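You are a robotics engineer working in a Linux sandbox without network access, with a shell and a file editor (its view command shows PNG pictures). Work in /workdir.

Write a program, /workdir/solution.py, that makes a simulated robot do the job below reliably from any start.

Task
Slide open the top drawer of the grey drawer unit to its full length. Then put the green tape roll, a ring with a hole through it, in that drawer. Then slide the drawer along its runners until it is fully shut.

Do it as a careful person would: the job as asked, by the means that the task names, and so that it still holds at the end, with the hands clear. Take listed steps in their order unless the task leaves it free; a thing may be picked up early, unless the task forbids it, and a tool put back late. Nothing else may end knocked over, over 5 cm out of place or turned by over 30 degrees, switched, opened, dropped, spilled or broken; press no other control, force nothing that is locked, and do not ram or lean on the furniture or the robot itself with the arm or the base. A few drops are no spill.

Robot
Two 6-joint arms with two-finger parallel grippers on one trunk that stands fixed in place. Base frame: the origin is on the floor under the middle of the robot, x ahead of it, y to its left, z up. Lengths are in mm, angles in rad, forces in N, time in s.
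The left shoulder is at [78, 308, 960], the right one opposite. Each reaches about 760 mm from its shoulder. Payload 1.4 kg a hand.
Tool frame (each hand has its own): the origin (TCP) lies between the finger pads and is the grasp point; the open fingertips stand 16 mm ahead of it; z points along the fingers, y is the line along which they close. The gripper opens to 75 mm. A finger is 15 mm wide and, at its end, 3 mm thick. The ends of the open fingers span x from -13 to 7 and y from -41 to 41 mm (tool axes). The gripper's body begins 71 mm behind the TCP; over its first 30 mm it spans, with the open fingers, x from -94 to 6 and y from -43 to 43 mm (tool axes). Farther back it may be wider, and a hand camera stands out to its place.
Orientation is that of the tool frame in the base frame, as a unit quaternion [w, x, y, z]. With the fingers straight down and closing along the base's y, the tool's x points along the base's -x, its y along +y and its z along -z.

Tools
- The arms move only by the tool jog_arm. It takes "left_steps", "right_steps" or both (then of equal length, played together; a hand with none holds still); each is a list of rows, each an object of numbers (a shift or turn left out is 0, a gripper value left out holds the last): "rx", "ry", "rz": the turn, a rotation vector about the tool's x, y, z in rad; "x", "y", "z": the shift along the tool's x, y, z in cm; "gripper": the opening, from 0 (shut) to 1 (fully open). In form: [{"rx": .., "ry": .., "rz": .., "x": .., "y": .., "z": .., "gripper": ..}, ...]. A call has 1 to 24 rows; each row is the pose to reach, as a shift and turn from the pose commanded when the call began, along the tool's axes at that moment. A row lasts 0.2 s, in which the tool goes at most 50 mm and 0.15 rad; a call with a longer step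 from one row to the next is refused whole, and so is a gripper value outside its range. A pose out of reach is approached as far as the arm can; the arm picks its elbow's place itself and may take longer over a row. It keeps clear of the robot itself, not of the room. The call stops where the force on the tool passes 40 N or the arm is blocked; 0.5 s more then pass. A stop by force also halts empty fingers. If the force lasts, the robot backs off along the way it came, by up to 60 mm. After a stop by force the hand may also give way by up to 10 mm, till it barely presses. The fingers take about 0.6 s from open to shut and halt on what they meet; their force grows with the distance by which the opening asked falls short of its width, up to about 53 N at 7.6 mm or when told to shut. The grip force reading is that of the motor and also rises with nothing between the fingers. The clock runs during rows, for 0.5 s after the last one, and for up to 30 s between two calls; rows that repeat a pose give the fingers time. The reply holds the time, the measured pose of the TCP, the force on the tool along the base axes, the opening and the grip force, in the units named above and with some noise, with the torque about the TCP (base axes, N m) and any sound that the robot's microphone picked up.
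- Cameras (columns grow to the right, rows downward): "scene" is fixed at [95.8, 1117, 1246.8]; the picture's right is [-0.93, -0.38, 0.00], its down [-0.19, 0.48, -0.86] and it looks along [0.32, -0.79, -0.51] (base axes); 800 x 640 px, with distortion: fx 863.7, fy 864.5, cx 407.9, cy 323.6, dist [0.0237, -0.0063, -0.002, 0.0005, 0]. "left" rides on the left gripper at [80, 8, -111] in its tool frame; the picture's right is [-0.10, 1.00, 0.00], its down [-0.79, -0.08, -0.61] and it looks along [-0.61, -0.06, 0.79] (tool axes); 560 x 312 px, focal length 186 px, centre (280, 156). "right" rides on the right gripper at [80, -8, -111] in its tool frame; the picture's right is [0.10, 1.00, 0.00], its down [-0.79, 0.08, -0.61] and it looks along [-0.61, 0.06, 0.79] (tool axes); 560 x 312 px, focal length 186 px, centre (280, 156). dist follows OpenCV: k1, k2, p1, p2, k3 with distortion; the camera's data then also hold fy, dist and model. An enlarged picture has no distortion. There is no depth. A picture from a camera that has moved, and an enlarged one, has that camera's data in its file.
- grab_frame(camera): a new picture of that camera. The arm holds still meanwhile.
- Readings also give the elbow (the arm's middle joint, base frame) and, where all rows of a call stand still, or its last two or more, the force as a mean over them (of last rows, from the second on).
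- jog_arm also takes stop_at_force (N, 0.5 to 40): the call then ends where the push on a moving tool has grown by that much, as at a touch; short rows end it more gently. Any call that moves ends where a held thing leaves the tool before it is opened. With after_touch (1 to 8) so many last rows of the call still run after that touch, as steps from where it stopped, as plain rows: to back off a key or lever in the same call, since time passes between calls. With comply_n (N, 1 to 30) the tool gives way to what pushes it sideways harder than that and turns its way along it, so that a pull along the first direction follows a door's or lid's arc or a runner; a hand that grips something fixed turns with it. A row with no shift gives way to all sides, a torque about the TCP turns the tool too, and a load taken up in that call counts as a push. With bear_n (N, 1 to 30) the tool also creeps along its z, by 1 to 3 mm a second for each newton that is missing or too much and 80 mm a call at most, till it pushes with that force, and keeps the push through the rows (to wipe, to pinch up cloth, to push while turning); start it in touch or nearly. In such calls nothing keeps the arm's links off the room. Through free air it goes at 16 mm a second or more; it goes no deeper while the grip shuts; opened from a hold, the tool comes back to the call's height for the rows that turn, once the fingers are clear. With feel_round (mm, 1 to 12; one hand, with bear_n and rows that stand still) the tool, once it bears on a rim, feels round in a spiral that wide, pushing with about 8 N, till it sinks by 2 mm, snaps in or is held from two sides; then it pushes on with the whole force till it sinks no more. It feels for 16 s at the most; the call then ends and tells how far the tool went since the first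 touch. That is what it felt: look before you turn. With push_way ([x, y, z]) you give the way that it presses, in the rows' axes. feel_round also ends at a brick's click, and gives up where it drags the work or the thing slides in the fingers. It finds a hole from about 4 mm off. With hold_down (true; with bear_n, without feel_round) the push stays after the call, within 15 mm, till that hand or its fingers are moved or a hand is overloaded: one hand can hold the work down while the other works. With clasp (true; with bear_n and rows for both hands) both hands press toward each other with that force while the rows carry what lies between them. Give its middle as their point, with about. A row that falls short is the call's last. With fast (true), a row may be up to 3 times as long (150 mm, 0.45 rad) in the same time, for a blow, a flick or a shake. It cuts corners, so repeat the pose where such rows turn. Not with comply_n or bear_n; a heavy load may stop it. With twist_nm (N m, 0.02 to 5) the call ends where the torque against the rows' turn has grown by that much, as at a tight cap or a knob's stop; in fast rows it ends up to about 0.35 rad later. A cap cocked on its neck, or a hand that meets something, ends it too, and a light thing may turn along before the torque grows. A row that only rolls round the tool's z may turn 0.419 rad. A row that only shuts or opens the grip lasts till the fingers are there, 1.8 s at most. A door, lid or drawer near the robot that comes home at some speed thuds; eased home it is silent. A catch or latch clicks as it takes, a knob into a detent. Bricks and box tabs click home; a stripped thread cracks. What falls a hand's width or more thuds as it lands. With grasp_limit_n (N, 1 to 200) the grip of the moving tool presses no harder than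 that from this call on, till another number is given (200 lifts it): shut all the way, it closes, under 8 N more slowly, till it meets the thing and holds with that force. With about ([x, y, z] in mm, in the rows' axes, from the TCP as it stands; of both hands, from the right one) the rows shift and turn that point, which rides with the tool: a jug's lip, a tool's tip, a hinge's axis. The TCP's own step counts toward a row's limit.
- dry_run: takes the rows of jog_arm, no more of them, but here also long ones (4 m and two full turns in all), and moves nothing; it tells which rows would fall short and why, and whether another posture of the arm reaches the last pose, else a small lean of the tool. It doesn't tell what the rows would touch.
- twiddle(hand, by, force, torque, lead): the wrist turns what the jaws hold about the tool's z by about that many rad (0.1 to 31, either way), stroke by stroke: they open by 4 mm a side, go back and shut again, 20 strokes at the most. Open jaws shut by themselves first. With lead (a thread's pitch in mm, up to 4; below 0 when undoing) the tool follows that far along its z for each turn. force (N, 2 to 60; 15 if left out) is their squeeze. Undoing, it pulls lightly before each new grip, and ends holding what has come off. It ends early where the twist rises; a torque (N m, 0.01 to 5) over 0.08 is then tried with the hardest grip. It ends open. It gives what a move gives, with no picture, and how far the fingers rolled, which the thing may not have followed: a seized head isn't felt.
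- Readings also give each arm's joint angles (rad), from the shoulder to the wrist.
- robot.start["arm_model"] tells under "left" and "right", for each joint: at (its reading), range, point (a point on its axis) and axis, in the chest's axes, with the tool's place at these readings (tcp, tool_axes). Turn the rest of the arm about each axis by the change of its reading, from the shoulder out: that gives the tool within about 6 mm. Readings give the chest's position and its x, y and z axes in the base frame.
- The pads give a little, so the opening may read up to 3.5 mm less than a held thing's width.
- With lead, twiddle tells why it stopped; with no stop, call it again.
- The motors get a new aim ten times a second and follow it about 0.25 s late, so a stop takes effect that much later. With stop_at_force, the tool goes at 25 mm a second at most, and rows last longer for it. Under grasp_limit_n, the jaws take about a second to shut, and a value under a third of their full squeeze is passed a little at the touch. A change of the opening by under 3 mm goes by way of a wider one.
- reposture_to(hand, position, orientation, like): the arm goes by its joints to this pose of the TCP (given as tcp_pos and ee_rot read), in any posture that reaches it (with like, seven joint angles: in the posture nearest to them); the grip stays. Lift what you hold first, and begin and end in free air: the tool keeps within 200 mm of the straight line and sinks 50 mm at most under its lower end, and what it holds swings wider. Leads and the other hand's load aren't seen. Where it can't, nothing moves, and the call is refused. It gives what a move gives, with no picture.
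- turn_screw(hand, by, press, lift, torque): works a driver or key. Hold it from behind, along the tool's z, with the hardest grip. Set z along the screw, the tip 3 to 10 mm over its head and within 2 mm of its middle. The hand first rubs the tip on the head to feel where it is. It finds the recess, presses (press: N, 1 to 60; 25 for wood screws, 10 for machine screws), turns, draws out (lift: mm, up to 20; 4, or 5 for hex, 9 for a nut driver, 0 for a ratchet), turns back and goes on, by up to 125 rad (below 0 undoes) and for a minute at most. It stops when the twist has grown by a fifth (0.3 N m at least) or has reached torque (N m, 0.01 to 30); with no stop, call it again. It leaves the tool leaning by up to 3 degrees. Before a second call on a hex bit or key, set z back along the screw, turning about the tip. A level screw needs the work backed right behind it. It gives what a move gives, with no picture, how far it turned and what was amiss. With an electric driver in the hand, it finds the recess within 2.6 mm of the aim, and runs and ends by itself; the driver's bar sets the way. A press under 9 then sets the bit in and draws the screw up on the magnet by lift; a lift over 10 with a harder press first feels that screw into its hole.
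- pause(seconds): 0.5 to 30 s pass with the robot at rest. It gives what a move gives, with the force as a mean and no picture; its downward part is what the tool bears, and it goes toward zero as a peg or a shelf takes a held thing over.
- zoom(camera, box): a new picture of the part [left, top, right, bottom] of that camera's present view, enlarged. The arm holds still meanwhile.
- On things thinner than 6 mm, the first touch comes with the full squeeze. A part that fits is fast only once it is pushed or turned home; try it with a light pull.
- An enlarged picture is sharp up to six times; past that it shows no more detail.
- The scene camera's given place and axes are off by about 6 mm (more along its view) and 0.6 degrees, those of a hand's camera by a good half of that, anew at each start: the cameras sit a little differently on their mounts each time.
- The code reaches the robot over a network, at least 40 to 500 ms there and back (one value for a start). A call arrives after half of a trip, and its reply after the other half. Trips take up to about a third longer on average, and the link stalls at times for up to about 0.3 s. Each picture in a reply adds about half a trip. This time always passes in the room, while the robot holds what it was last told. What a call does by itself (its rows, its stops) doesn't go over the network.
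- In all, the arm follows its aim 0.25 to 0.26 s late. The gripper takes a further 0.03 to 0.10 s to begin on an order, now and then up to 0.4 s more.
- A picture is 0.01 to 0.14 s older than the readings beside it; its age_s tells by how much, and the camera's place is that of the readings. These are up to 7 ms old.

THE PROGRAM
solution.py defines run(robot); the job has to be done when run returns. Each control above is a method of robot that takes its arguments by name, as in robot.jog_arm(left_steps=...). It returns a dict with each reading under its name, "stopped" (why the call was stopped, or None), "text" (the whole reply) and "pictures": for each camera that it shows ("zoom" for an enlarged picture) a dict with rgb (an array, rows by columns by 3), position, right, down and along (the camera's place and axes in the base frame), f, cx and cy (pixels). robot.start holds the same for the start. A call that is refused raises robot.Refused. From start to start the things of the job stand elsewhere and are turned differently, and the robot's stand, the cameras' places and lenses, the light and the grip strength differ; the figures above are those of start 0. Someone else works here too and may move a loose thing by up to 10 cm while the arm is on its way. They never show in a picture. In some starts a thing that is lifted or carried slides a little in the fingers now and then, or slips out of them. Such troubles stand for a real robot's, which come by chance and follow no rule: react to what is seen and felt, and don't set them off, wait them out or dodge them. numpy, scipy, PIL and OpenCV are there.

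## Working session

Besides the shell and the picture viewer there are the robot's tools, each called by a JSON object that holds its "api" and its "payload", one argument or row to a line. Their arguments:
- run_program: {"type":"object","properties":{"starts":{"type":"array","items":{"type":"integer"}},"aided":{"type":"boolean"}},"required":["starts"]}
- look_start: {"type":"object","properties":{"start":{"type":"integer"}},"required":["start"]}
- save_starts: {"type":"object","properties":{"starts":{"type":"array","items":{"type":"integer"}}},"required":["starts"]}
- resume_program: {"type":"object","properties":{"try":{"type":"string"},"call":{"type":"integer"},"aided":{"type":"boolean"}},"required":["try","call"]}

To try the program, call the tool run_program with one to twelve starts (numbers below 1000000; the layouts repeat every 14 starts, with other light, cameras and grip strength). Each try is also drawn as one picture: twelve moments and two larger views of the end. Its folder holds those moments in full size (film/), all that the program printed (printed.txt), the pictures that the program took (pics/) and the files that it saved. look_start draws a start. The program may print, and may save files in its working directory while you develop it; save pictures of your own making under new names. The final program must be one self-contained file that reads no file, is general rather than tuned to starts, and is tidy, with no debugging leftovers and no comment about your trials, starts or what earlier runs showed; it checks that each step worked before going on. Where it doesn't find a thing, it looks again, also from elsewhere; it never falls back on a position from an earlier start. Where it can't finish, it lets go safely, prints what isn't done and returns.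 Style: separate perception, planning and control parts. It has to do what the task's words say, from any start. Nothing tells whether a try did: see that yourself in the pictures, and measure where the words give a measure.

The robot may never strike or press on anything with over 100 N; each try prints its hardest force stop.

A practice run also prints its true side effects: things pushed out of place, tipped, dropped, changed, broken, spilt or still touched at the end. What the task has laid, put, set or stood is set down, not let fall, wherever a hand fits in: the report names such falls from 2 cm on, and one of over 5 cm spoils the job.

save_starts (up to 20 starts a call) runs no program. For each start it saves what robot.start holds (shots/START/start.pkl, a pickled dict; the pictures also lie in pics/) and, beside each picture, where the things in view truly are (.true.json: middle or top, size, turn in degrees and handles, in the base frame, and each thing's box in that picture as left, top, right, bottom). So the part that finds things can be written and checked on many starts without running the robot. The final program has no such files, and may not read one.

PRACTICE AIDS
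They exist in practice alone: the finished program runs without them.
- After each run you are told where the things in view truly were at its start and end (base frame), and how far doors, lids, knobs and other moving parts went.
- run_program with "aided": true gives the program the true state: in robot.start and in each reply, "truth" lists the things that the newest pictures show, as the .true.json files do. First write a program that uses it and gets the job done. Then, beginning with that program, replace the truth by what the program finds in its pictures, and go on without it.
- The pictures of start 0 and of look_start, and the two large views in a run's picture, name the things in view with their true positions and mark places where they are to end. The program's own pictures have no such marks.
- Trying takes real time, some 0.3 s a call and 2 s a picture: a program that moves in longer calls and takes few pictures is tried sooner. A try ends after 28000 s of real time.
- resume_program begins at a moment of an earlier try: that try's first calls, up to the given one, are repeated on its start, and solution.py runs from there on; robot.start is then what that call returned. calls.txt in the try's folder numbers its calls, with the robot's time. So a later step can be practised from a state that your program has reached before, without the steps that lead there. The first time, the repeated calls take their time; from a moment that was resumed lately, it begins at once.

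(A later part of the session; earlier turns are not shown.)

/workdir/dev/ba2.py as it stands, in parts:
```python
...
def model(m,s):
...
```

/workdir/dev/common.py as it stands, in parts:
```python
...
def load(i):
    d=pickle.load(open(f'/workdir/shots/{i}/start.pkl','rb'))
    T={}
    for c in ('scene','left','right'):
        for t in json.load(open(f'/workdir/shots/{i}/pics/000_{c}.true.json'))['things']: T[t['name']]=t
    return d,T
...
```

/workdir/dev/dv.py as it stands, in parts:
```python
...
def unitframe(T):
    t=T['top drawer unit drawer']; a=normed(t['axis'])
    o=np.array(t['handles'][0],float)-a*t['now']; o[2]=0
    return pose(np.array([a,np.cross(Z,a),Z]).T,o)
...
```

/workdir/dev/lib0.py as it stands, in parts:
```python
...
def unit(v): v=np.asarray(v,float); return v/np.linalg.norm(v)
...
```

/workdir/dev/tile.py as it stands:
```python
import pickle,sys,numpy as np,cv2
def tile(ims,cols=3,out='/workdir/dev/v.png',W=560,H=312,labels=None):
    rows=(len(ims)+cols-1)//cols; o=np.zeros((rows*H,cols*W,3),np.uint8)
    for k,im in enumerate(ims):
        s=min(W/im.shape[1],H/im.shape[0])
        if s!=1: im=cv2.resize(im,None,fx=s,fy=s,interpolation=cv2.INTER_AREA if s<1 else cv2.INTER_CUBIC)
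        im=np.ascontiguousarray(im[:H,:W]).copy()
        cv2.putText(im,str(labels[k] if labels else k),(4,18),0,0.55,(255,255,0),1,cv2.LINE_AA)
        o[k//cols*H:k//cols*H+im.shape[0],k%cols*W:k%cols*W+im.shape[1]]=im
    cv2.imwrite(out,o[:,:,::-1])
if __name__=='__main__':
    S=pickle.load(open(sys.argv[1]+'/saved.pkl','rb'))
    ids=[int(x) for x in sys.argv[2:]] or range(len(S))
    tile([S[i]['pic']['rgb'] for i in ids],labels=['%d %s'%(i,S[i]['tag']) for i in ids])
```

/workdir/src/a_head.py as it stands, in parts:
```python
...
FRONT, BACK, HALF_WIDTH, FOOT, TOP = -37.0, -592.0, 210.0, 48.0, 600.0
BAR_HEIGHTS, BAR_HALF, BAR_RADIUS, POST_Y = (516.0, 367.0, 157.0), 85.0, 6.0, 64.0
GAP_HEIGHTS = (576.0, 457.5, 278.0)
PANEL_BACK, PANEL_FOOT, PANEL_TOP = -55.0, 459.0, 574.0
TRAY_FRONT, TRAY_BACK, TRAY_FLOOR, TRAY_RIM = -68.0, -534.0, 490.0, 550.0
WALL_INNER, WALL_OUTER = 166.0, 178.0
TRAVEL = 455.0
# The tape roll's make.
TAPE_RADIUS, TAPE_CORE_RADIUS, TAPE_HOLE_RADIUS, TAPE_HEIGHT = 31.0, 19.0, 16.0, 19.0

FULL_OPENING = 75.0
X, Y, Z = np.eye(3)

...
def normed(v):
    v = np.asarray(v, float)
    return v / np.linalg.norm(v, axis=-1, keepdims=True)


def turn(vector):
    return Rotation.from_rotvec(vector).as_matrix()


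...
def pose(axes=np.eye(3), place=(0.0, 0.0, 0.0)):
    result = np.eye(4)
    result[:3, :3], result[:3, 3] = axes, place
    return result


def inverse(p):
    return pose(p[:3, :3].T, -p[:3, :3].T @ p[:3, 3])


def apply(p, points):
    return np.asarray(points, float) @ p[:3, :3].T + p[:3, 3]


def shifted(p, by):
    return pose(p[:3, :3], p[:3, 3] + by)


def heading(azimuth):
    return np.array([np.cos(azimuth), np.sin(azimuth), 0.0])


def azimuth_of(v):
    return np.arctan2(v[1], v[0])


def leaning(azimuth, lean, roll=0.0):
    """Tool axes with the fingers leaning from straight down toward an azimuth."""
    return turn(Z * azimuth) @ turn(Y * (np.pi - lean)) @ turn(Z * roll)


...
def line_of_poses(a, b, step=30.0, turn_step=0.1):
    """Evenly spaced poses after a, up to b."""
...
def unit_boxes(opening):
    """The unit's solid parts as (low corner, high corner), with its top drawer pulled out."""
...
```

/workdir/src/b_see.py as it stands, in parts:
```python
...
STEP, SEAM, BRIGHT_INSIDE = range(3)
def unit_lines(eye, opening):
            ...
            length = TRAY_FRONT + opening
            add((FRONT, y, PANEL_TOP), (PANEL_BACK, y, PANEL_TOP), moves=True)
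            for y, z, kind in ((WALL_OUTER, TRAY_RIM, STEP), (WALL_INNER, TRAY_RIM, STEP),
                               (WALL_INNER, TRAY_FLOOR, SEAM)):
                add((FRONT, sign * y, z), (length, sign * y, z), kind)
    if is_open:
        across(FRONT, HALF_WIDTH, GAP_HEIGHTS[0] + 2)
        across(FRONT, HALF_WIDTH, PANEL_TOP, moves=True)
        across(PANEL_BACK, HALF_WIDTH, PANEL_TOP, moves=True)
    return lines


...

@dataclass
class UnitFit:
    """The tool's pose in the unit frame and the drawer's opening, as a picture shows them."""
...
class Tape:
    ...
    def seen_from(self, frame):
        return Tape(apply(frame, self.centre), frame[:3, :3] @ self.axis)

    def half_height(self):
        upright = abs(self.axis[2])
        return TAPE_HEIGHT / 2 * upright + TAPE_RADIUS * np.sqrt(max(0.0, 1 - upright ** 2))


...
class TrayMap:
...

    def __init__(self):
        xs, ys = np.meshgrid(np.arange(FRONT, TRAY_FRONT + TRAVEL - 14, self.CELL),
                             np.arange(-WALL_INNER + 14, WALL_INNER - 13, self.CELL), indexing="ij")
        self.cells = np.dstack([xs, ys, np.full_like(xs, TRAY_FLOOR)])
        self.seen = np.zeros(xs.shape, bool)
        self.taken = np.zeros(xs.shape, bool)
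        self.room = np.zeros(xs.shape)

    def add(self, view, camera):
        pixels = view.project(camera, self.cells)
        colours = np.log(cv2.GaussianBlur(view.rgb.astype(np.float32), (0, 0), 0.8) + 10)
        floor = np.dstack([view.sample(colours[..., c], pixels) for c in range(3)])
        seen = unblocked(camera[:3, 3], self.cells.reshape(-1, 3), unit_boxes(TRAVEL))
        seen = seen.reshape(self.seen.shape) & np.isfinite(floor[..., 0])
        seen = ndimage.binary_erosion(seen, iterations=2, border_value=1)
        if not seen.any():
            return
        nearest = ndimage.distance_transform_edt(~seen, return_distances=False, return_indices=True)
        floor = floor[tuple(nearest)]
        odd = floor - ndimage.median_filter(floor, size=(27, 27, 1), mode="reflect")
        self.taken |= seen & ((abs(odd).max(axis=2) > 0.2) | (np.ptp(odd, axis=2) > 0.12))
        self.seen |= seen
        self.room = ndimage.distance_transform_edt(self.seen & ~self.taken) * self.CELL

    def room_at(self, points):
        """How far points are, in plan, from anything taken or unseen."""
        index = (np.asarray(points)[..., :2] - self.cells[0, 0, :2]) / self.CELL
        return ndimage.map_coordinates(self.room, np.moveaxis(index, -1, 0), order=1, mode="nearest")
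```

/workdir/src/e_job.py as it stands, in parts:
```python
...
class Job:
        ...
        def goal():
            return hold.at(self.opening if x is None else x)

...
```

View /workdir/dev/v.png

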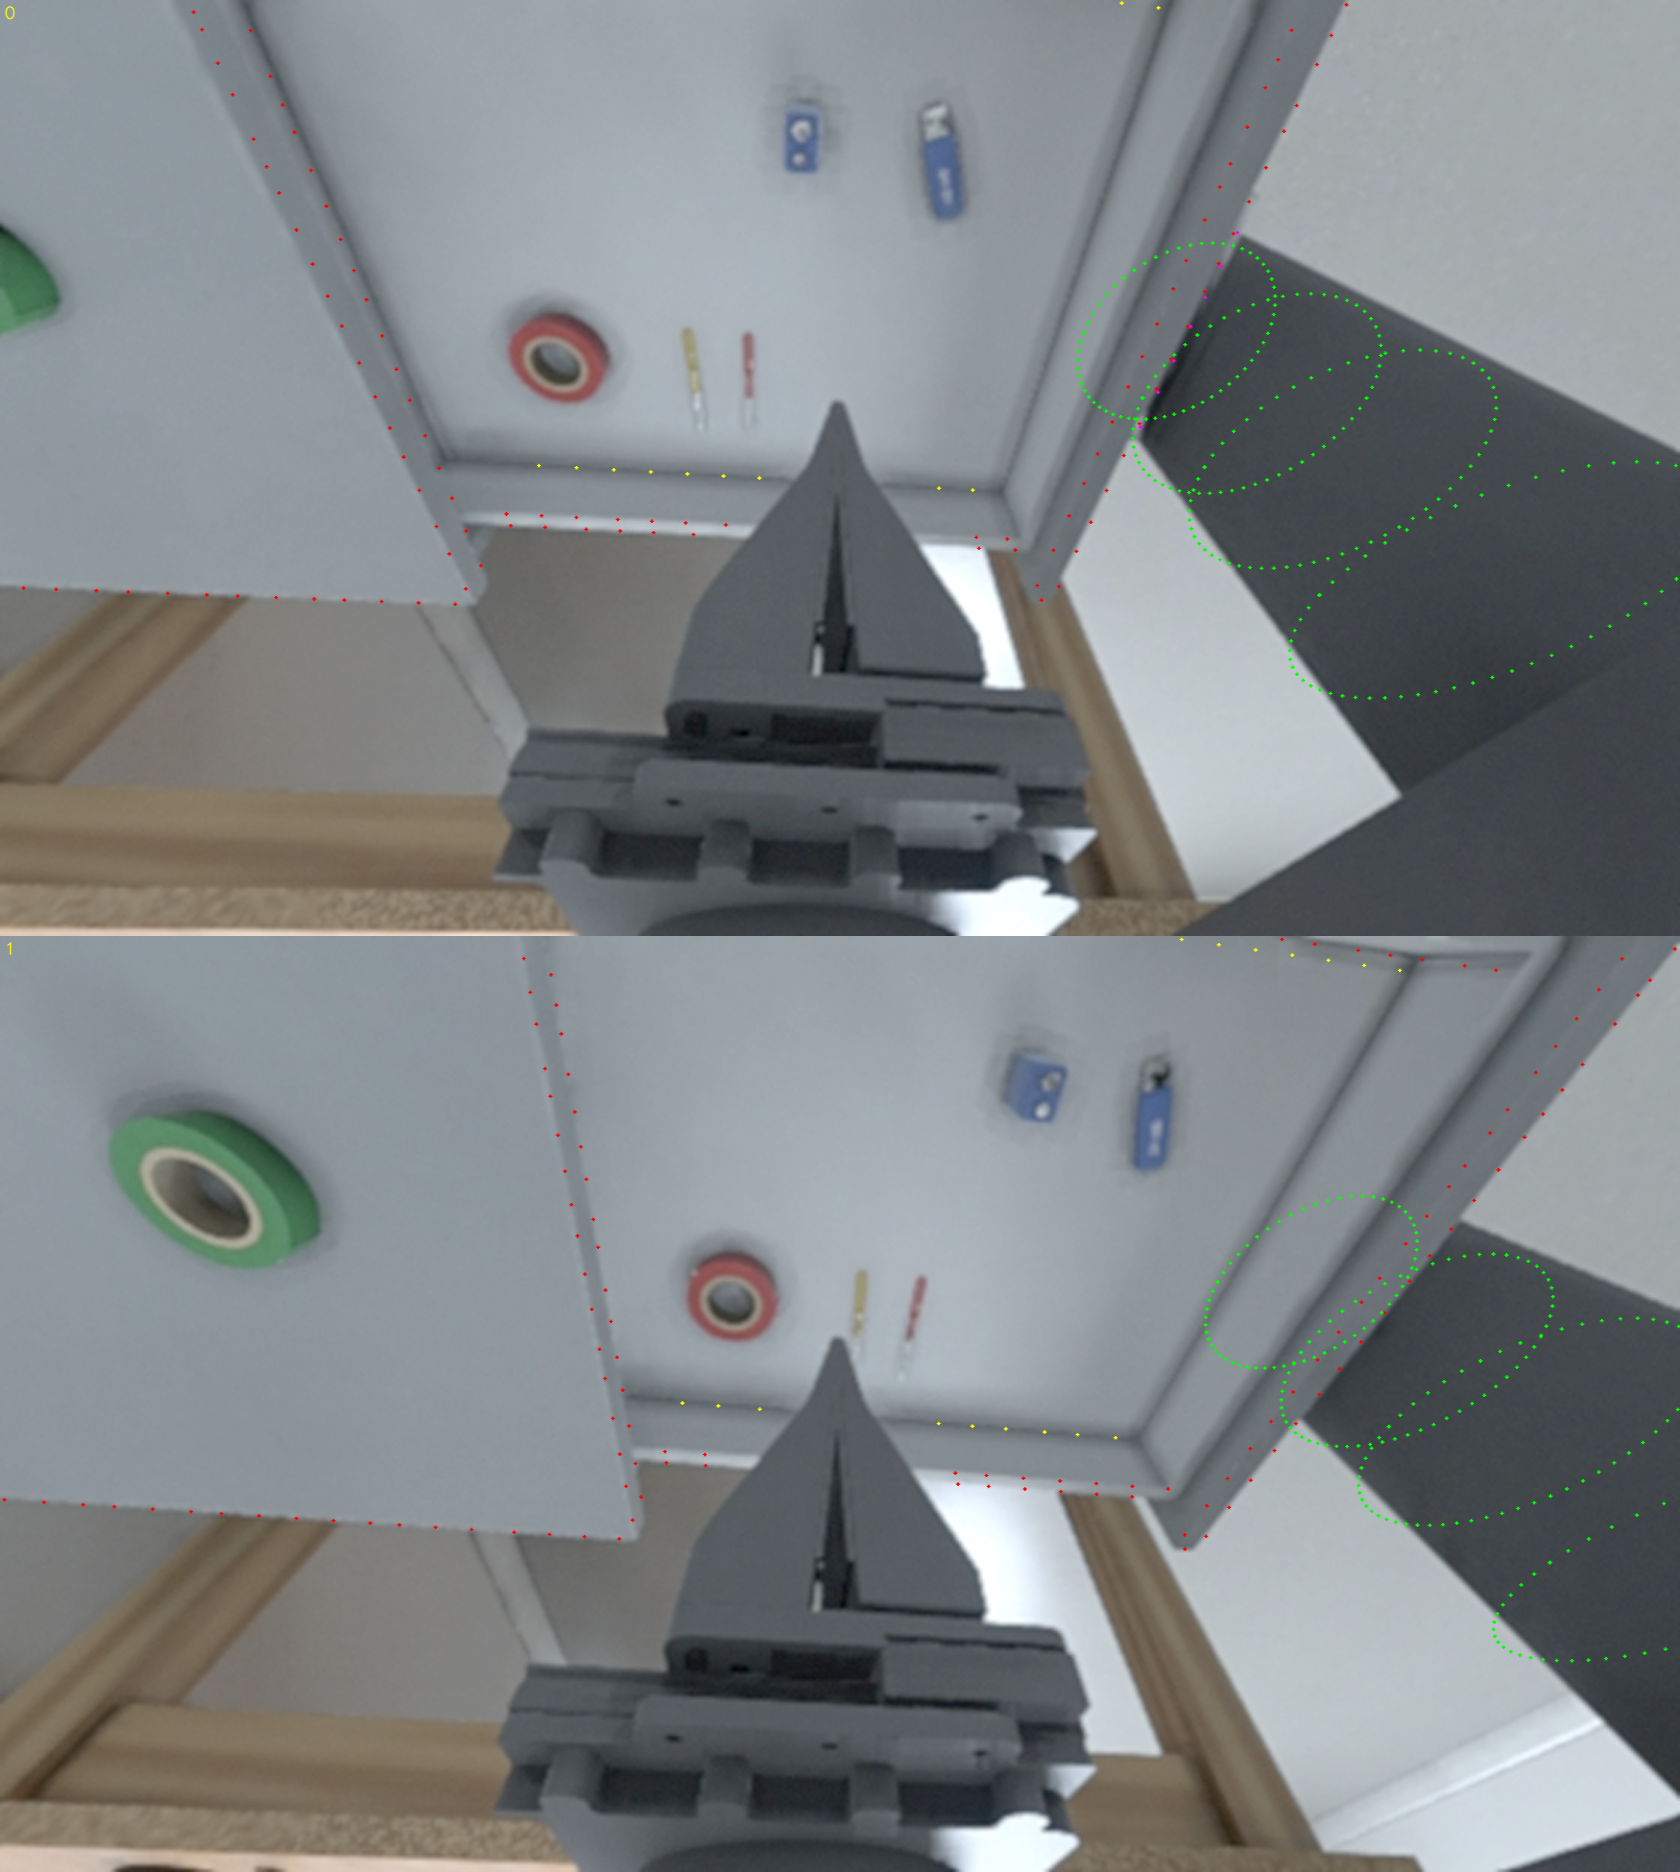

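```bash
cd /workdir && cat dev/t3.py dev/common.py && cd dev && python3 - <<'E'
from dv import *
for i in range(14):
    d,T=load(i)[:2] if isinstance(load(i),tuple) else (None,None)
    U=unitframe(T); t=T['insulating tape']['centre']
    c=apply(inverse(U),[0,0,0]); 
    print(i,'tape',apply(inverse(U),t),'col',c[:2],'dist to shoulders',[round(np.linalg.norm(np.array(t)-[78,s*308,960])) for s in (1,-1)])
E
```

```text
from dv import *
for i in range(14):
    d,T=load(i); U=unitframe(T); sv=Survey(); sv.unit=U
    c=apply(inverse(U),T['insulating tape']['centre'])
    res=[]
    for cam in('scene','left','right'):
        p=dict(d['pictures'][cam])
        v=View(p) if cam=='scene' else View(p,toolof(d,cam),width=75)
        t=find_tape(v,inverse(U)@v.camera,0); res.append(t and (t.centre-c).round().tolist())
    print(i,'tape',c,res)
    for s in('left','right'):
        P=Planner(s,ArmModel(d['arm_model'][s],np.array(d['chest position'])),sv)
        h,w,g,k=P.handle_hold(),P.wall_hold(),P.grasp(c),P.hook(c)
        ln=lambda p:None if p is None else int(round(np.degrees(np.arccos(min(1,-p[2,2])))))
        print('    ',s,'handle',h and (int(h.high),ln(h.origin)),'wall',w and (int(w.low),int(w.high),int(w.origin[1,3]),int(w.origin[0,0])),'grasp',ln(g),'hook',ln(k),P.nearer_spot(c) if g is None and k is not None else '')
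import pickle,json,sys,numpy as np,cv2
def load(i):
    d=pickle.load(open(f'/workdir/shots/{i}/start.pkl','rb'))
    T={}
    for c in ('scene','left','right'):
        for t in json.load(open(f'/workdir/shots/{i}/pics/000_{c}.true.json'))['things']: T[t['name']]=t
    return d,T
def KD(p):
    return np.array([[p['f'],0,p['cx']],[0,p.get('fy',p['f']),p['cy']],[0,0,1.]]),np.array(p.get('dist',np.zeros(5)),float)
def Rof(p): return np.array([p['right'],p['down'],p['along']],float)
def proj(p,X):
    K,D=KD(p); Xc=(np.atleast_2d(X)-np.array(p['position']))@Rof(p).T
    return cv2.projectPoints(Xc.reshape(-1,1,3).astype(float),np.zeros(3),np.zeros(3),K,D)[0].reshape(-1,2),Xc[:,2]
def ray(p,uv):
    K,D=KD(p); n=cv2.undistortPoints(np.array(uv,float).reshape(-1,1,2),K,D).reshape(-1,2)
    return np.c_[n,np.ones(len(n))]@Rof(p)
def onz(p,uv,z):
    r=ray(p,uv); o=np.array(p['position']); return o+r*((z-o[2])/r[:,2])[:,None]
def unitframe(T):
    t=T['top drawer unit drawer']; a=np.array(t['axis'],float); a/=np.linalg.norm(a)
    o=np.array(t['handles'][0],float); o[2]=0
    R=np.array([a,np.cross([0,0,1],a),[0,0,1]]).T
    return o,R
0 tape [-215.7 -171.8  609. ] col [ 524.  -149.2] dist to shoulders [601, 1012]
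1 tape [-234.1  -29.   609. ] col [ 524.  -150.6] dist to shoulders [663, 997]
2 tape [-367.  -87.  609.] col [ 473.8 -149.9] dist to shoulders [705, 1084]
3 tape [-121.6  -90.5  609. ] col [524.  -99.7] dist to shoulders [540, 920]
4 tape [-241.8 -140.   609. ] col [ 524.  -150.6] dist to shoulders [629, 1027]
5 tape [-240.4 -101.8  609. ] col [ 524.  -150.6] dist to shoulders [640, 1016]
6 tape [-242.5   81.3  609. ] col [524.  -99.7] dist to shoulders [696, 997]
7 tape [-183.   26.  609.] col [524. -50.] dist to shoulders [816, 757]
8 tape [-229.8 -153.4  609. ] col [ 524.  -150.6] dist to shoulders [616, 1019]
9 tape [-128.  -57.  609.] col [ 574. -100.] dist to shoulders [797, 763]
10 tape [-239.    22.6  609. ] col [ 524.  -150.6] dist to shoulders [690, 995]
11 tape [-239.7   68.6  609. ] col [ 524.  -150.6] dist to shoulders [714, 992]
12 tape [-134.  -24.  609.] col [ 574. -100.] dist to shoulders [817, 758]
13 tape [-250.3   12.7  609. ] col [ 524.  -150.6] dist to shoulders [693, 1006]
```

View /workdir/runs/008_start7/pics/122_zoom.png

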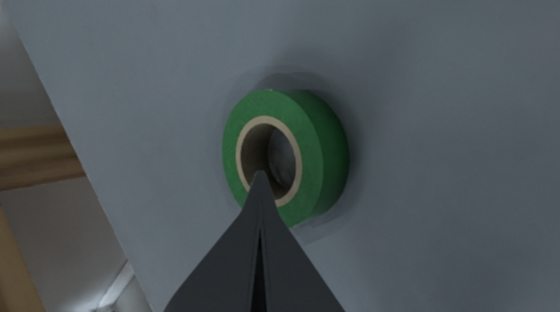

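```bash
cd /workdir && python3 - <<'E'
import re
def sub(f,a,b,n=1):
    s=open(f).read(); assert s.count(a)>=1,(f,a); s=s.replace(a,b) if n==0 else s.replace(a,b,n); open(f,'w').write(s)
A,B,C='src/a_head.py','src/b_see.py','src/c_plan.py'
sub(A,"BAR_HEIGHTS, BAR_HALF, BAR_RADIUS, POST_Y = (516.0, 367.0, 157.0), 85.0, 6.0, 64.0","BAR_HEIGHTS, BAR_HALF, BAR_RADIUS = (516.0, 367.0, 157.0), 85.0, 6.0")
sub(A,"TRAY_FRONT, TRAY_BACK, TRAY_FLOOR, TRAY_RIM = -68.0, -534.0, 490.0, 550.0","TRAY_FRONT, TRAY_FLOOR, TRAY_RIM = -68.0, 490.0, 550.0")
sub(A,"TAPE_RADIUS, TAPE_CORE_RADIUS, TAPE_HOLE_RADIUS, TAPE_HEIGHT = 31.0, 19.0, 16.0, 19.0\n\nFULL_OPENING = 75.0\n",
"TAPE_RADIUS, TAPE_CORE_RADIUS, TAPE_HEIGHT = 31.0, 19.0, 19.0\n\n# The robot's make, in the base frame.\nFULL_OPENING, COLUMN_RADIUS = 75.0, 85.0\nPLATFORM = np.array([[[-250.0, -460.0, 780.0], [160.0, 460.0, 858.0]]])\n\n")
sub(B,"""    def __init__(self):
        xs, ys = np.meshgrid(np.arange(FRONT, TRAY_FRONT + TRAVEL - 14, self.CELL),""","""    def __init__(self, opening):
        self.opening = opening
        xs, ys = np.meshgrid(np.arange(FRONT, TRAY_FRONT + opening - 20, self.CELL),""")
sub(B,"unit_boxes(TRAVEL))","unit_boxes(self.opening))")
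sub(B,"""        across(PANEL_BACK, HALF_WIDTH, PANEL_TOP, moves=True)
""","""        across(PANEL_BACK, HALF_WIDTH, PANEL_TOP, moves=True)
        across(TRAY_FRONT, WALL_INNER, TRAY_FLOOR, SEAM, moves=True)
""")
E
cat > src/c_plan.py <<'E'
# ======================================================================================
# Planning
# ======================================================================================

class Survey:
    """Where the unit stands, how far it is open, and how far each arm's readings are off."""

    def __init__(self):
        self.unit = np.eye(4)
        self.opening, self.opening_doubt = 0.0, 0.1
        self.sightings = []
        self.errors = {}

    def add(self, side, reading, seen):
        """Take in that the tool, read at one pose, was seen at another (unit frame)."""
        self.sightings.append((reading, seen))
        read, saw = np.array(self.sightings).swapaxes(0, 1)
        a, b = (p[:, :3, 3] - p[:, :3, 3].mean(axis=0) for p in (read, saw))
        by_places = (a.T @ b)[:2, :2] / (5.0 ** 2 * np.sqrt(len(a)))
        by_axes = (read[:, :3, :3] @ saw[:, :3, :3].swapaxes(1, 2)).mean(axis=0)[:2, :2] / (2 * 0.04 ** 2)
        fit = by_places + by_axes
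        axes = turn(Z * np.arctan2(fit[1, 0] - fit[0, 1], fit[0, 0] + fit[1, 1]))
        self.unit = pose(axes, (read[:, :3, 3] - saw[:, :3, 3] @ axes.T).mean(axis=0) * (1, 1, 0))
        true = self.unit @ seen
        self.errors[side] = pose(true[:3, :3] @ reading[:3, :3].T, true[:3, 3] - reading[:3, 3])

    def error(self, side):
        return self.errors.get(side, np.eye(4))

    def in_unit(self, side, reading):
        error = self.error(side)
        return inverse(self.unit) @ pose(error[:3, :3] @ reading[:3, :3], reading[:3, 3] + error[:3, 3])

    def as_read(self, side, poses):
        error, result = self.error(side), self.unit @ poses
        result[..., :3, :3] = error[:3, :3].T @ result[..., :3, :3]
        result[..., :3, 3] -= error[:3, 3]
        return result

    def full_opening(self):
        """How far the drawer can come out: to the end of its runners, or to the robot's column."""
        x, y, _ = inverse(self.unit)[:3, 3]
        limits = [TRAVEL]
        for front, half_width in ((BAR_RADIUS, BAR_HALF), (FRONT, HALF_WIDTH)):
            aside = max(0.0, abs(y) - half_width)
            if aside < COLUMN_RADIUS:
                limits.append(x - np.sqrt(COLUMN_RADIUS ** 2 - aside ** 2) - front)
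        return min(limits)


class ArmModel:
    """An arm's joints: base yaw, three pitches, wrist yaw and roll."""
    SHOULDER_OUT, UPPER_ARM, FOREARM, ELBOW_SET, WRIST = 20.0, 264.0, 252.2, 0.24, 74.0
    TCP_FROM_WRIST = np.array([44.0, 0.0, 166.3])
    LIMITS = np.array([[-1.45, 2.0], [0.0, 3.0], [-1.47, 1.47], [-1.4, 1.4], [-1.98, 1.98]])

    def __init__(self, description, chest):
        self.base = np.array([*description["point"][0][:2], description["point"][1][2]]) + chest

    def solve(self, poses):
        """For tool poses as read: in joint range, shoulder-to-wrist stretch, and balls round the links."""
        x, z = poses[:, :3, 0], poses[:, :3, 2]
        wrist = poses[:, :3, 3] - poses[:, :3, :3] @ self.TCP_FROM_WRIST
        out = normed((wrist - self.base) * (1, 1, 0))
        across = np.cross(Z, out)
        hand = normed(z - across * dot(z, across)[:, None])
        under = np.cross(across, hand)
        shoulder, knuckle = self.base + self.SHOULDER_OUT * out, wrist - self.WRIST * hand
        stretch = np.linalg.norm(knuckle - shoulder, axis=1)

        def pitch(v):
            return np.arctan2(dot(v, out), v[:, 2])

        a, b = self.UPPER_ARM, self.FOREARM
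        bend = np.arccos(np.clip((stretch ** 2 - a ** 2 - b ** 2) / (2 * a * b), -1, 1))
        lift = pitch(knuckle - shoulder) - np.arctan2(b * np.sin(bend), a + b * np.cos(bend))
        joints = np.c_[lift, bend + self.ELBOW_SET, pitch(hand) % (2 * np.pi) - lift - bend - self.ELBOW_SET,
                       np.arcsin(np.clip(dot(z, across), -1, 1)),
                       np.arctan2(dot(np.cross(under, x), z), dot(under, x))]
        in_range = ((joints > self.LIMITS[:, 0]) & (joints < self.LIMITS[:, 1])).all(axis=1)
        elbow = shoulder + a * (np.sin(lift)[:, None] * out + np.cos(lift)[:, None] * Z)
        balls = [(wrist - 65 * under, 48), (knuckle, 55)]
        balls += [(elbow + share * (knuckle - elbow), 52) for share in (0, 0.2, 0.4, 0.6, 0.8)]
        balls += [(shoulder + share * (elbow - shoulder), 45) for share in (0.5, 0.75)]
        centres, radii = zip(*balls)
        return in_range, stretch, np.stack(centres, axis=1), np.array(radii)


def hand_balls(width):
    """Balls (centre in the tool frame, radius with a margin) that cover the hand."""
    half = width / 2
    paired = [(0, half + 1.5, 10, 6), (-5, half + 4, -15, 14), (-20, half + 6, -30, 14),
              (2, half + 14, -60, 20), (-42, half + 12, -55, 20), (-86, half + 10, -62, 20),
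              (-2, 36, -80, 22), (-86, 36, -80, 22)]
    single = [(-44, 0, -115, 42), (-44, 0, -165, 42), (88, 0, -121, 29), (40, 0, -120, 18)]
    balls = np.array(paired + [(x, -y, z, r) for x, y, z, r in paired] + single, float)
    return balls[:, :3], balls[:, 3]


def box_distances(points, boxes):
    beyond = np.maximum(boxes[:, 0] - points[..., None, :], points[..., None, :] - boxes[:, 1])
    return (np.linalg.norm(np.maximum(beyond, 0), axis=-1) + np.minimum(beyond.max(axis=-1), 0)).min(axis=-1)


def longest_run(values, good):
    """The first and last value of the longest unbroken run of good ones."""
    labels, _ = ndimage.label(good)
    run = values[labels == np.bincount(labels)[1:].argmax() + 1]
    return run[0], run[-1]


@dataclass
class Hold:
    """A grip on the drawer: the tool's pose is origin shifted along x, from low to high."""
    origin: np.ndarray
    width: float
    low: float = 0.0
    high: float = 0.0

    def at(self, x):
        return shifted(self.origin, X * x)


def backed(p, distance):
    """The pose drawn back along the tool's fingers."""
    return shifted(p, -distance * p[:3, 2])


class Planner:
    """Poses and ways for one arm, in the unit frame."""
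    LANE_HALF = 330.0
    EASY_STRETCH, FAR_STRETCH, FULL_STRETCH = 502.0, 509.0, 514.0
    CLUTTER_TOP = TRAY_FLOOR + 55

    def __init__(self, side, model, survey):
        self.side, self.model, self.survey = side, model, survey

    def margins(self, poses, width=FULL_OPENING, stretch=EASY_STRETCH, opening=None, tray=None):
        """For each pose, the least room left to any obstacle; -inf where the arm can't take it."""
        poses = np.reshape(poses, (-1, 4, 4))
        in_range, stretches, links, link_radii = self.model.solve(self.survey.as_read(self.side, poses))
        centres, hand_radii = hand_balls(width)
        hand = centres @ poses[:, :3, :3].swapaxes(1, 2) + poses[:, None, :3, 3]
        balls = np.concatenate([hand, apply(inverse(self.survey.unit), links)], axis=1)
        in_base = apply(self.survey.unit, balls)
        room = np.min([box_distances(balls, unit_boxes(self.survey.opening if opening is None else opening)),
                       box_distances(in_base, PLATFORM),
                       np.linalg.norm(in_base[..., :2], axis=-1) - COLUMN_RADIUS], axis=0)
        beside = self.LANE_HALF - abs(hand[..., 1])
        if tray is not None:
            beside = np.minimum(beside, np.hypot(tray.room_at(hand), np.maximum(hand[..., 2] - self.CLUTTER_TOP, 0)))
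        room[:, :len(centres)] = np.minimum(room[:, :len(centres)], beside)
        room = (room - np.r_[hand_radii, link_radii]).min(axis=1)
        return np.where(in_range & (stretches <= stretch), room, -np.inf)

    def free(self, *args, **options):
        return self.margins(*args, **options) >= 0

    def base(self):
        return apply(inverse(self.survey.unit), self.model.base)

    def facing(self, point):
        return azimuth_of(point - self.base())

    def ways(self, start, goal, width):
        """Lists of poses to pass from start to goal that keep clear, shortest first."""
        def raised(p, height):
            return shifted(p, Z * max(0.0, height - p[2, 3]))

        facing = self.facing((start[:3, 3] + goal[:3, 3]) / 2)
        options = [[goal]]
        for height in (660.0, 720.0, 790.0):
            options += [[raised(goal, height), goal], [raised(start, height), goal],
                        [raised(start, height), raised(goal, height), goal]]
        for out, height in itertools.product((380.0, 450.0), (720.0, 800.0)):
            between = pose(leaning(facing, 0.3), self.base() * (1, 1, 0) + out * heading(facing) + Z * height)
            options += [[between, goal], [raised(start, height - 40), between, raised(goal, height - 40), goal]]
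        ends = self.margins([start, goal], width, np.inf)
        needed = np.min(ends[np.isfinite(ends)] - 2, initial=8.0)
        for stops in options:
            poses = np.concatenate([line_of_poses(a, b, 12.0) for a, b in itertools.pairwise([start] + stops)])
            if (self.margins(poses, width, self.FULL_STRETCH)[1:] >= needed).all():
                yield stops

    def parking(self):
        """A folded pose over the platform, turned from the other arm but not toward what is beside the unit."""
        away = 0.4 if self.side == "left" else -0.4
        facing = np.pi + away
        return pose(leaning(facing, 0.0), self.base() + 200 * heading(facing) + 40 * Z)

    def handle_hold(self):
        """The grip on the handle's bar that reaches past shut and follows the drawer farthest, or None."""
        openings, holds = np.arange(-15.0, TRAVEL + 31, 5.0), []
        for lean, roll in itertools.product(np.radians(np.arange(20, 56, 5)), (-np.pi / 2, np.pi / 2)):
            hold = Hold(pose(leaning(np.pi, lean, roll), Z * BAR_HEIGHTS[0]), 38.0)
            good = np.all([self.free([backed(hold.at(x), back) for x in openings], hold.width, opening=-15.0)
                           for back in (0, 55)], axis=0)
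            if good[0]:
                hold.high = openings[np.cumprod(good).sum() - 1]
                holds.append(hold)
        return max(holds, key=lambda hold: hold.high, default=None)

    def wall_hold(self):
        """The grip on a side wall of the tray that gives the longest stroke, or None."""
        full = self.survey.full_opening()
        xs, holds = np.arange(0.0, TRAY_FRONT + full - 30, 5.0), []
        for y, azimuth in itertools.product((-1, 1), (np.pi, 0.0)):
            hold = Hold(pose(leaning(azimuth, 0.0), (0, y * (WALL_INNER + WALL_OUTER) / 2, TRAY_RIM - 14)), 45.0)
            good = np.all([self.free([backed(hold.at(x), back) for x in xs], hold.width, opening=full)
                           for back in (0, 55)], axis=0)
            if good.any():
                hold.low, hold.high = longest_run(xs, good)
                holds.append(hold)
        holds = [hold for hold in holds if hold.high - hold.low >= 60]
        return max(holds, key=lambda hold: hold.high - hold.low, default=None)

    def view_of(self, target, distance):
        """A pose from which the camera sees a point just past the fingertips, or None."""
        options = []
        for swing, lean in itertools.product((0.0, 0.5, -0.5), (0.0, 0.2, 0.4, 0.6, 0.8)):
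            axes = leaning(self.facing(target) + swing, lean)
            options.append(pose(axes, target - axes @ (80 - 0.36 * distance, 0, 0.93 * distance - 111)))
        return first_of(options, self.margins(options) > 10)

    def tray_view(self, x):
        """A pose that shows both walls of the open tray, with the picture's long side along it; or None."""
        near, options = np.sign(self.base()[1]), []
        for lean, height, side, along in itertools.product(
                (0.25, 0.12, 0.0), (850, 820, 790), (near, -near), (0, -30, 30, -60, 60)):
            axes = leaning(-side * np.pi / 2, -lean)
            eye = np.array([x + along, side * (WALL_OUTER - (height - TRAY_RIM) * np.tan(lean)), height])
            options.append(pose(axes, eye - axes @ (80, 0, -111)))
        return first_of(options, self.margins(options, 0.0) > 10)

    def grasps(self, centre, most_lean):
        """Grasps across a roll that lies flat, the most upright first."""
        swings = np.radians([0, 15, -15, 30, -30, 50, -50, 70, -70, 90, -90])
        options = []
        for lean, swing in itertools.product(np.radians(np.arange(0, most_lean + 1, 2.5)), swings):
            axes = leaning(self.facing(centre) + swing, lean)
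            place = centre - axes @ (-1.5, 0, 9)
            place[2] = centre[2] - TAPE_HEIGHT / 2 + 4 + 16 * np.cos(lean) + 7 * np.sin(lean)
            options.append(pose(axes, place))
        return options

    def grasp(self, centre, tray=None):
        """The most upright grasp across a roll that lies flat, or None."""
        options = self.grasps(centre, 45)
        return first_of(options, self.free(options, tray=tray) & self.free([backed(p, 70) for p in options]))

    def hook(self, centre):
        """A pose with the shut fingertips in a far roll's hole, or else on its near rim; or None."""
        facing, options = self.facing(centre), []
        roll = np.sign(np.sin(facing)) * -1.7
        for short, lean in itertools.product((-4, 0, 4, 8, 13, 18, 24), np.radians(np.arange(35, 61, 2.5))):
            axes = leaning(facing, lean, roll)
            sunk = np.clip(7 - short / 2, 2, 8)
            options.append(pose(axes, centre - short * heading(facing) + Z * (TAPE_HEIGHT / 2 - sunk) - axes @ (0, 0, 16)))
        return first_of(options, self.free(options, 0.0, self.FAR_STRETCH)
                        & self.free([backed(p, 60) for p in options], 0.0))

    def nearer_spot(self, centre):
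        """The closest spot well inside the unit's top where a roll is easy to grasp, or None."""
        xs, ys = np.meshgrid(np.arange(FRONT - 48, BACK, -8.0), np.arange(-HALF_WIDTH + 50, HALF_WIDTH - 49, 8.0))
        spots = np.c_[xs.ravel(), ys.ravel(), np.full(xs.size, centre[2])]
        spots = spots[np.argsort(np.linalg.norm(spots - centre, axis=1))]
        options = [pose(leaning(self.facing(spot), np.radians(38)), spot + Z * 12) for spot in spots]
        return first_of(spots, self.free(options))

    def set_down(self, axes, held, tray):
        """The tool's pose that rests the held roll on the freest part of the tray, or None."""
        xs, ys = np.meshgrid(np.arange(FRONT + 60, TRAY_FRONT + tray.opening - 50, 12.0), np.arange(-108.0, 109.0, 12.0))
        spots = np.c_[xs.ravel(), ys.ravel(), np.full(xs.size, TRAY_FLOOR)]
        spots = spots[tray.room_at(spots) > TAPE_RADIUS + 6]
        best, best_worth = None, -np.inf
        for swing in np.radians(np.arange(-90, 91, 15)) if len(spots) else ():
            turned = pose(turn(Z * swing) @ axes)
            tape = held.seen_from(turned)
            options = np.array([shifted(turned, spot + Z * tape.half_height() - tape.centre) for spot in spots])
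            clear = np.min([self.margins([shifted(p, Z * up) for p in options], tray=tray)
                            for up in (0.0, 40.0, 130.0)], axis=0)
            worth = (np.minimum(tray.room_at(spots) - TAPE_RADIUS, 35) + 3 * np.minimum(clear, 6)
                     - 6 * abs(swing) - 0.03 * spots[:, 0])
            worth[clear < 0] = -np.inf
            if worth.max() > best_worth:
                best, best_worth = options[worth.argmax()], worth.max()
        return best


E
python3 - <<'E'
def sub(f,a,b,n=1):
    s=open(f).read(); assert s.count(a)>=1,(f,a); s=s.replace(a,b,n); open(f,'w').write(s)
sub('/workdir/src/a_head.py','def turn(vector):','def dot(a, b):\n    return (a * b).sum(axis=-1)\n\n\ndef turn(vector):')
sub('/workdir/src/c_plan.py','@dataclass\nclass Hold:','def first_of(options, good):\n    return options[good.argmax()] if good.any() else None\n\n\n@dataclass\nclass Hold:')
E
cat > dev/t3.py <<'E'
from dv import *
for i in [int(x) for x in sys.argv[1:]] or range(14):
    d,T=load(i); U=unitframe(T); sv=Survey(); sv.unit=U; sv.opening=sv.full_opening()
    c=apply(inverse(U),T['insulating tape']['centre'])
    print(i,'tape',c,'full',round(sv.opening))
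    for s in('left','right'):
        P=Planner(s,ArmModel(d['arm_model'][s],np.array(d['chest position'])),sv)
        h,w,g,k=P.handle_hold(),P.wall_hold(),P.grasp(c),P.hook(c)
        ln=lambda p:None if p is None else int(round(np.degrees(np.arccos(min(1,-p[2,2])))))
        tv=[P.tray_view(x) for x in (90,200)]
        print('    ',s,'handle',h and (int(h.high),ln(h.origin)),'wall',w and (int(w.low),int(w.high),int(w.origin[1,3]),int(w.origin[0,0])),'grasp',ln(g),'hook',ln(k),(apply(k,(0,0,16))-c,P.nearer_spot(c)) if g is None and k is not None else '','tv',*[None if t is None else (ln(t),t[:3,3].round().tolist()) for t in tv] if h else '', 'park',P.parking()[:2,3] if not h else '')
E
cd dev && python3 t3.py
```

```text
0 tape [-215.7 -171.8  609. ] full 455
     left handle None wall (70, 240, -172, 1) grasp 0 hook 35  tv park [  85.1 -396.6]
     right handle None wall (255, 355, 172, 1) grasp None hook None  tv park [509.3 183.4]
1 tape [-234.1  -29.   609. ] full 455
     left handle None wall (70, 240, -172, 1) grasp 27 hook 35  tv park [  85.3 -398.3]
     right handle None wall (260, 355, 172, 1) grasp None hook None  tv park [509.5 181.8]
2 tape [-367.  -87.  609.] full 413
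     left handle None wall (70, 190, -172, 1) grasp 40 hook 35  tv park [  35.  -397.5]
     right handle None wall (210, 310, 172, 1) grasp None hook None  tv park [459.3 182.5]
3 tape [-121.6  -90.5  609. ] full 434
     left handle None wall (35, 325, 172, -1) grasp 0 hook 35  tv park [  85.3 -347.4]
     right handle None wall (255, 335, 172, 1) grasp None hook None  tv park [509.6 232.6]
4 tape [-241.8 -140.   609. ] full 455
     left handle None wall (70, 240, -172, 1) grasp 18 hook 35  tv park [  85.3 -398.1]
     right handle None wall (260, 355, 172, 1) grasp None hook None  tv park [509.5 181.9]
5 tape [-240.4 -101.8  609. ] full 455
     left handle None wall (70, 240, -172, 1) grasp 20 hook 35  tv park [  85.3 -398. ]
     right handle None wall (260, 355, 172, 1) grasp None hook None  tv park [509.5 182. ]
6 tape [-242.5   81.3  609. ] full 434
     left handle None wall (35, 325, 172, -1) grasp 38 hook 35  tv park [  85.2 -347.3]
     right handle None wall (255, 335, 172, 1) grasp None hook None  tv park [509.5 232.7]
7 tape [-183.   26.  609.] full 433
     left handle None wall (70, 330, -172, 1) grasp None hook None  tv park [ 279.8 -427.9]
     right handle None wall (70, 330, 172, 1) grasp None hook 50 (array([-3.8, -1.3,  1.5]), array([-117.,   40.,  609.])) tv park [279.8 327.9]
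8 tape [-229.8 -153.4  609. ] full 455
     left handle None wall (70, 240, -172, 1) grasp 15 hook 35  tv park [  85.1 -398.1]
     right handle None wall (260, 355, 172, 1) grasp None hook None  tv park [509.3 182. ]
9 tape [-128.  -57.  609.] full 455
     left handle None wall (130, 355, -172, 1) grasp None hook None  tv park [ 329.9 -477.9]
     right handle None wall (75, 355, 172, 1) grasp None hook 55 (array([-3.7, -1.5,  1.5]), array([-85.,  40., 609.])) tv park [329.9 277.9]
10 tape [-239.    22.6  609. ] full 455
     left handle None wall (70, 240, -172, 1) grasp 35 hook 35  tv park [  85.2 -398.1]
     right handle None wall (260, 355, 172, 1) grasp None hook None  tv park [509.5 182. ]
11 tape [-239.7   68.6  609. ] full 455
     left handle None wall (70, 240, -172, 1) grasp 43 hook 35  tv park [  85.1 -398.2]
     right handle None wall (260, 355, 172, 1) grasp None hook None  tv park [509.3 181.8]
12 tape [-134.  -24.  609.] full 455
     left handle None wall (130, 355, -172, 1) grasp None hook None  tv park [ 330.  -477.9]
     right handle None wall (75, 355, 172, 1) grasp None hook 50 (array([-3.8, -1.3,  1.5]), array([-85.,  48., 609.])) tv park [330.  277.9]
13 tape [-250.3   12.7  609. ] full 455
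     left handle None wall (70, 240, -172, 1) grasp 38 hook 35  tv park [  85.2 -398.2]
     right handle None wall (260, 355, 172, 1) grasp None hook None  tv park [509.5 181.8]
```

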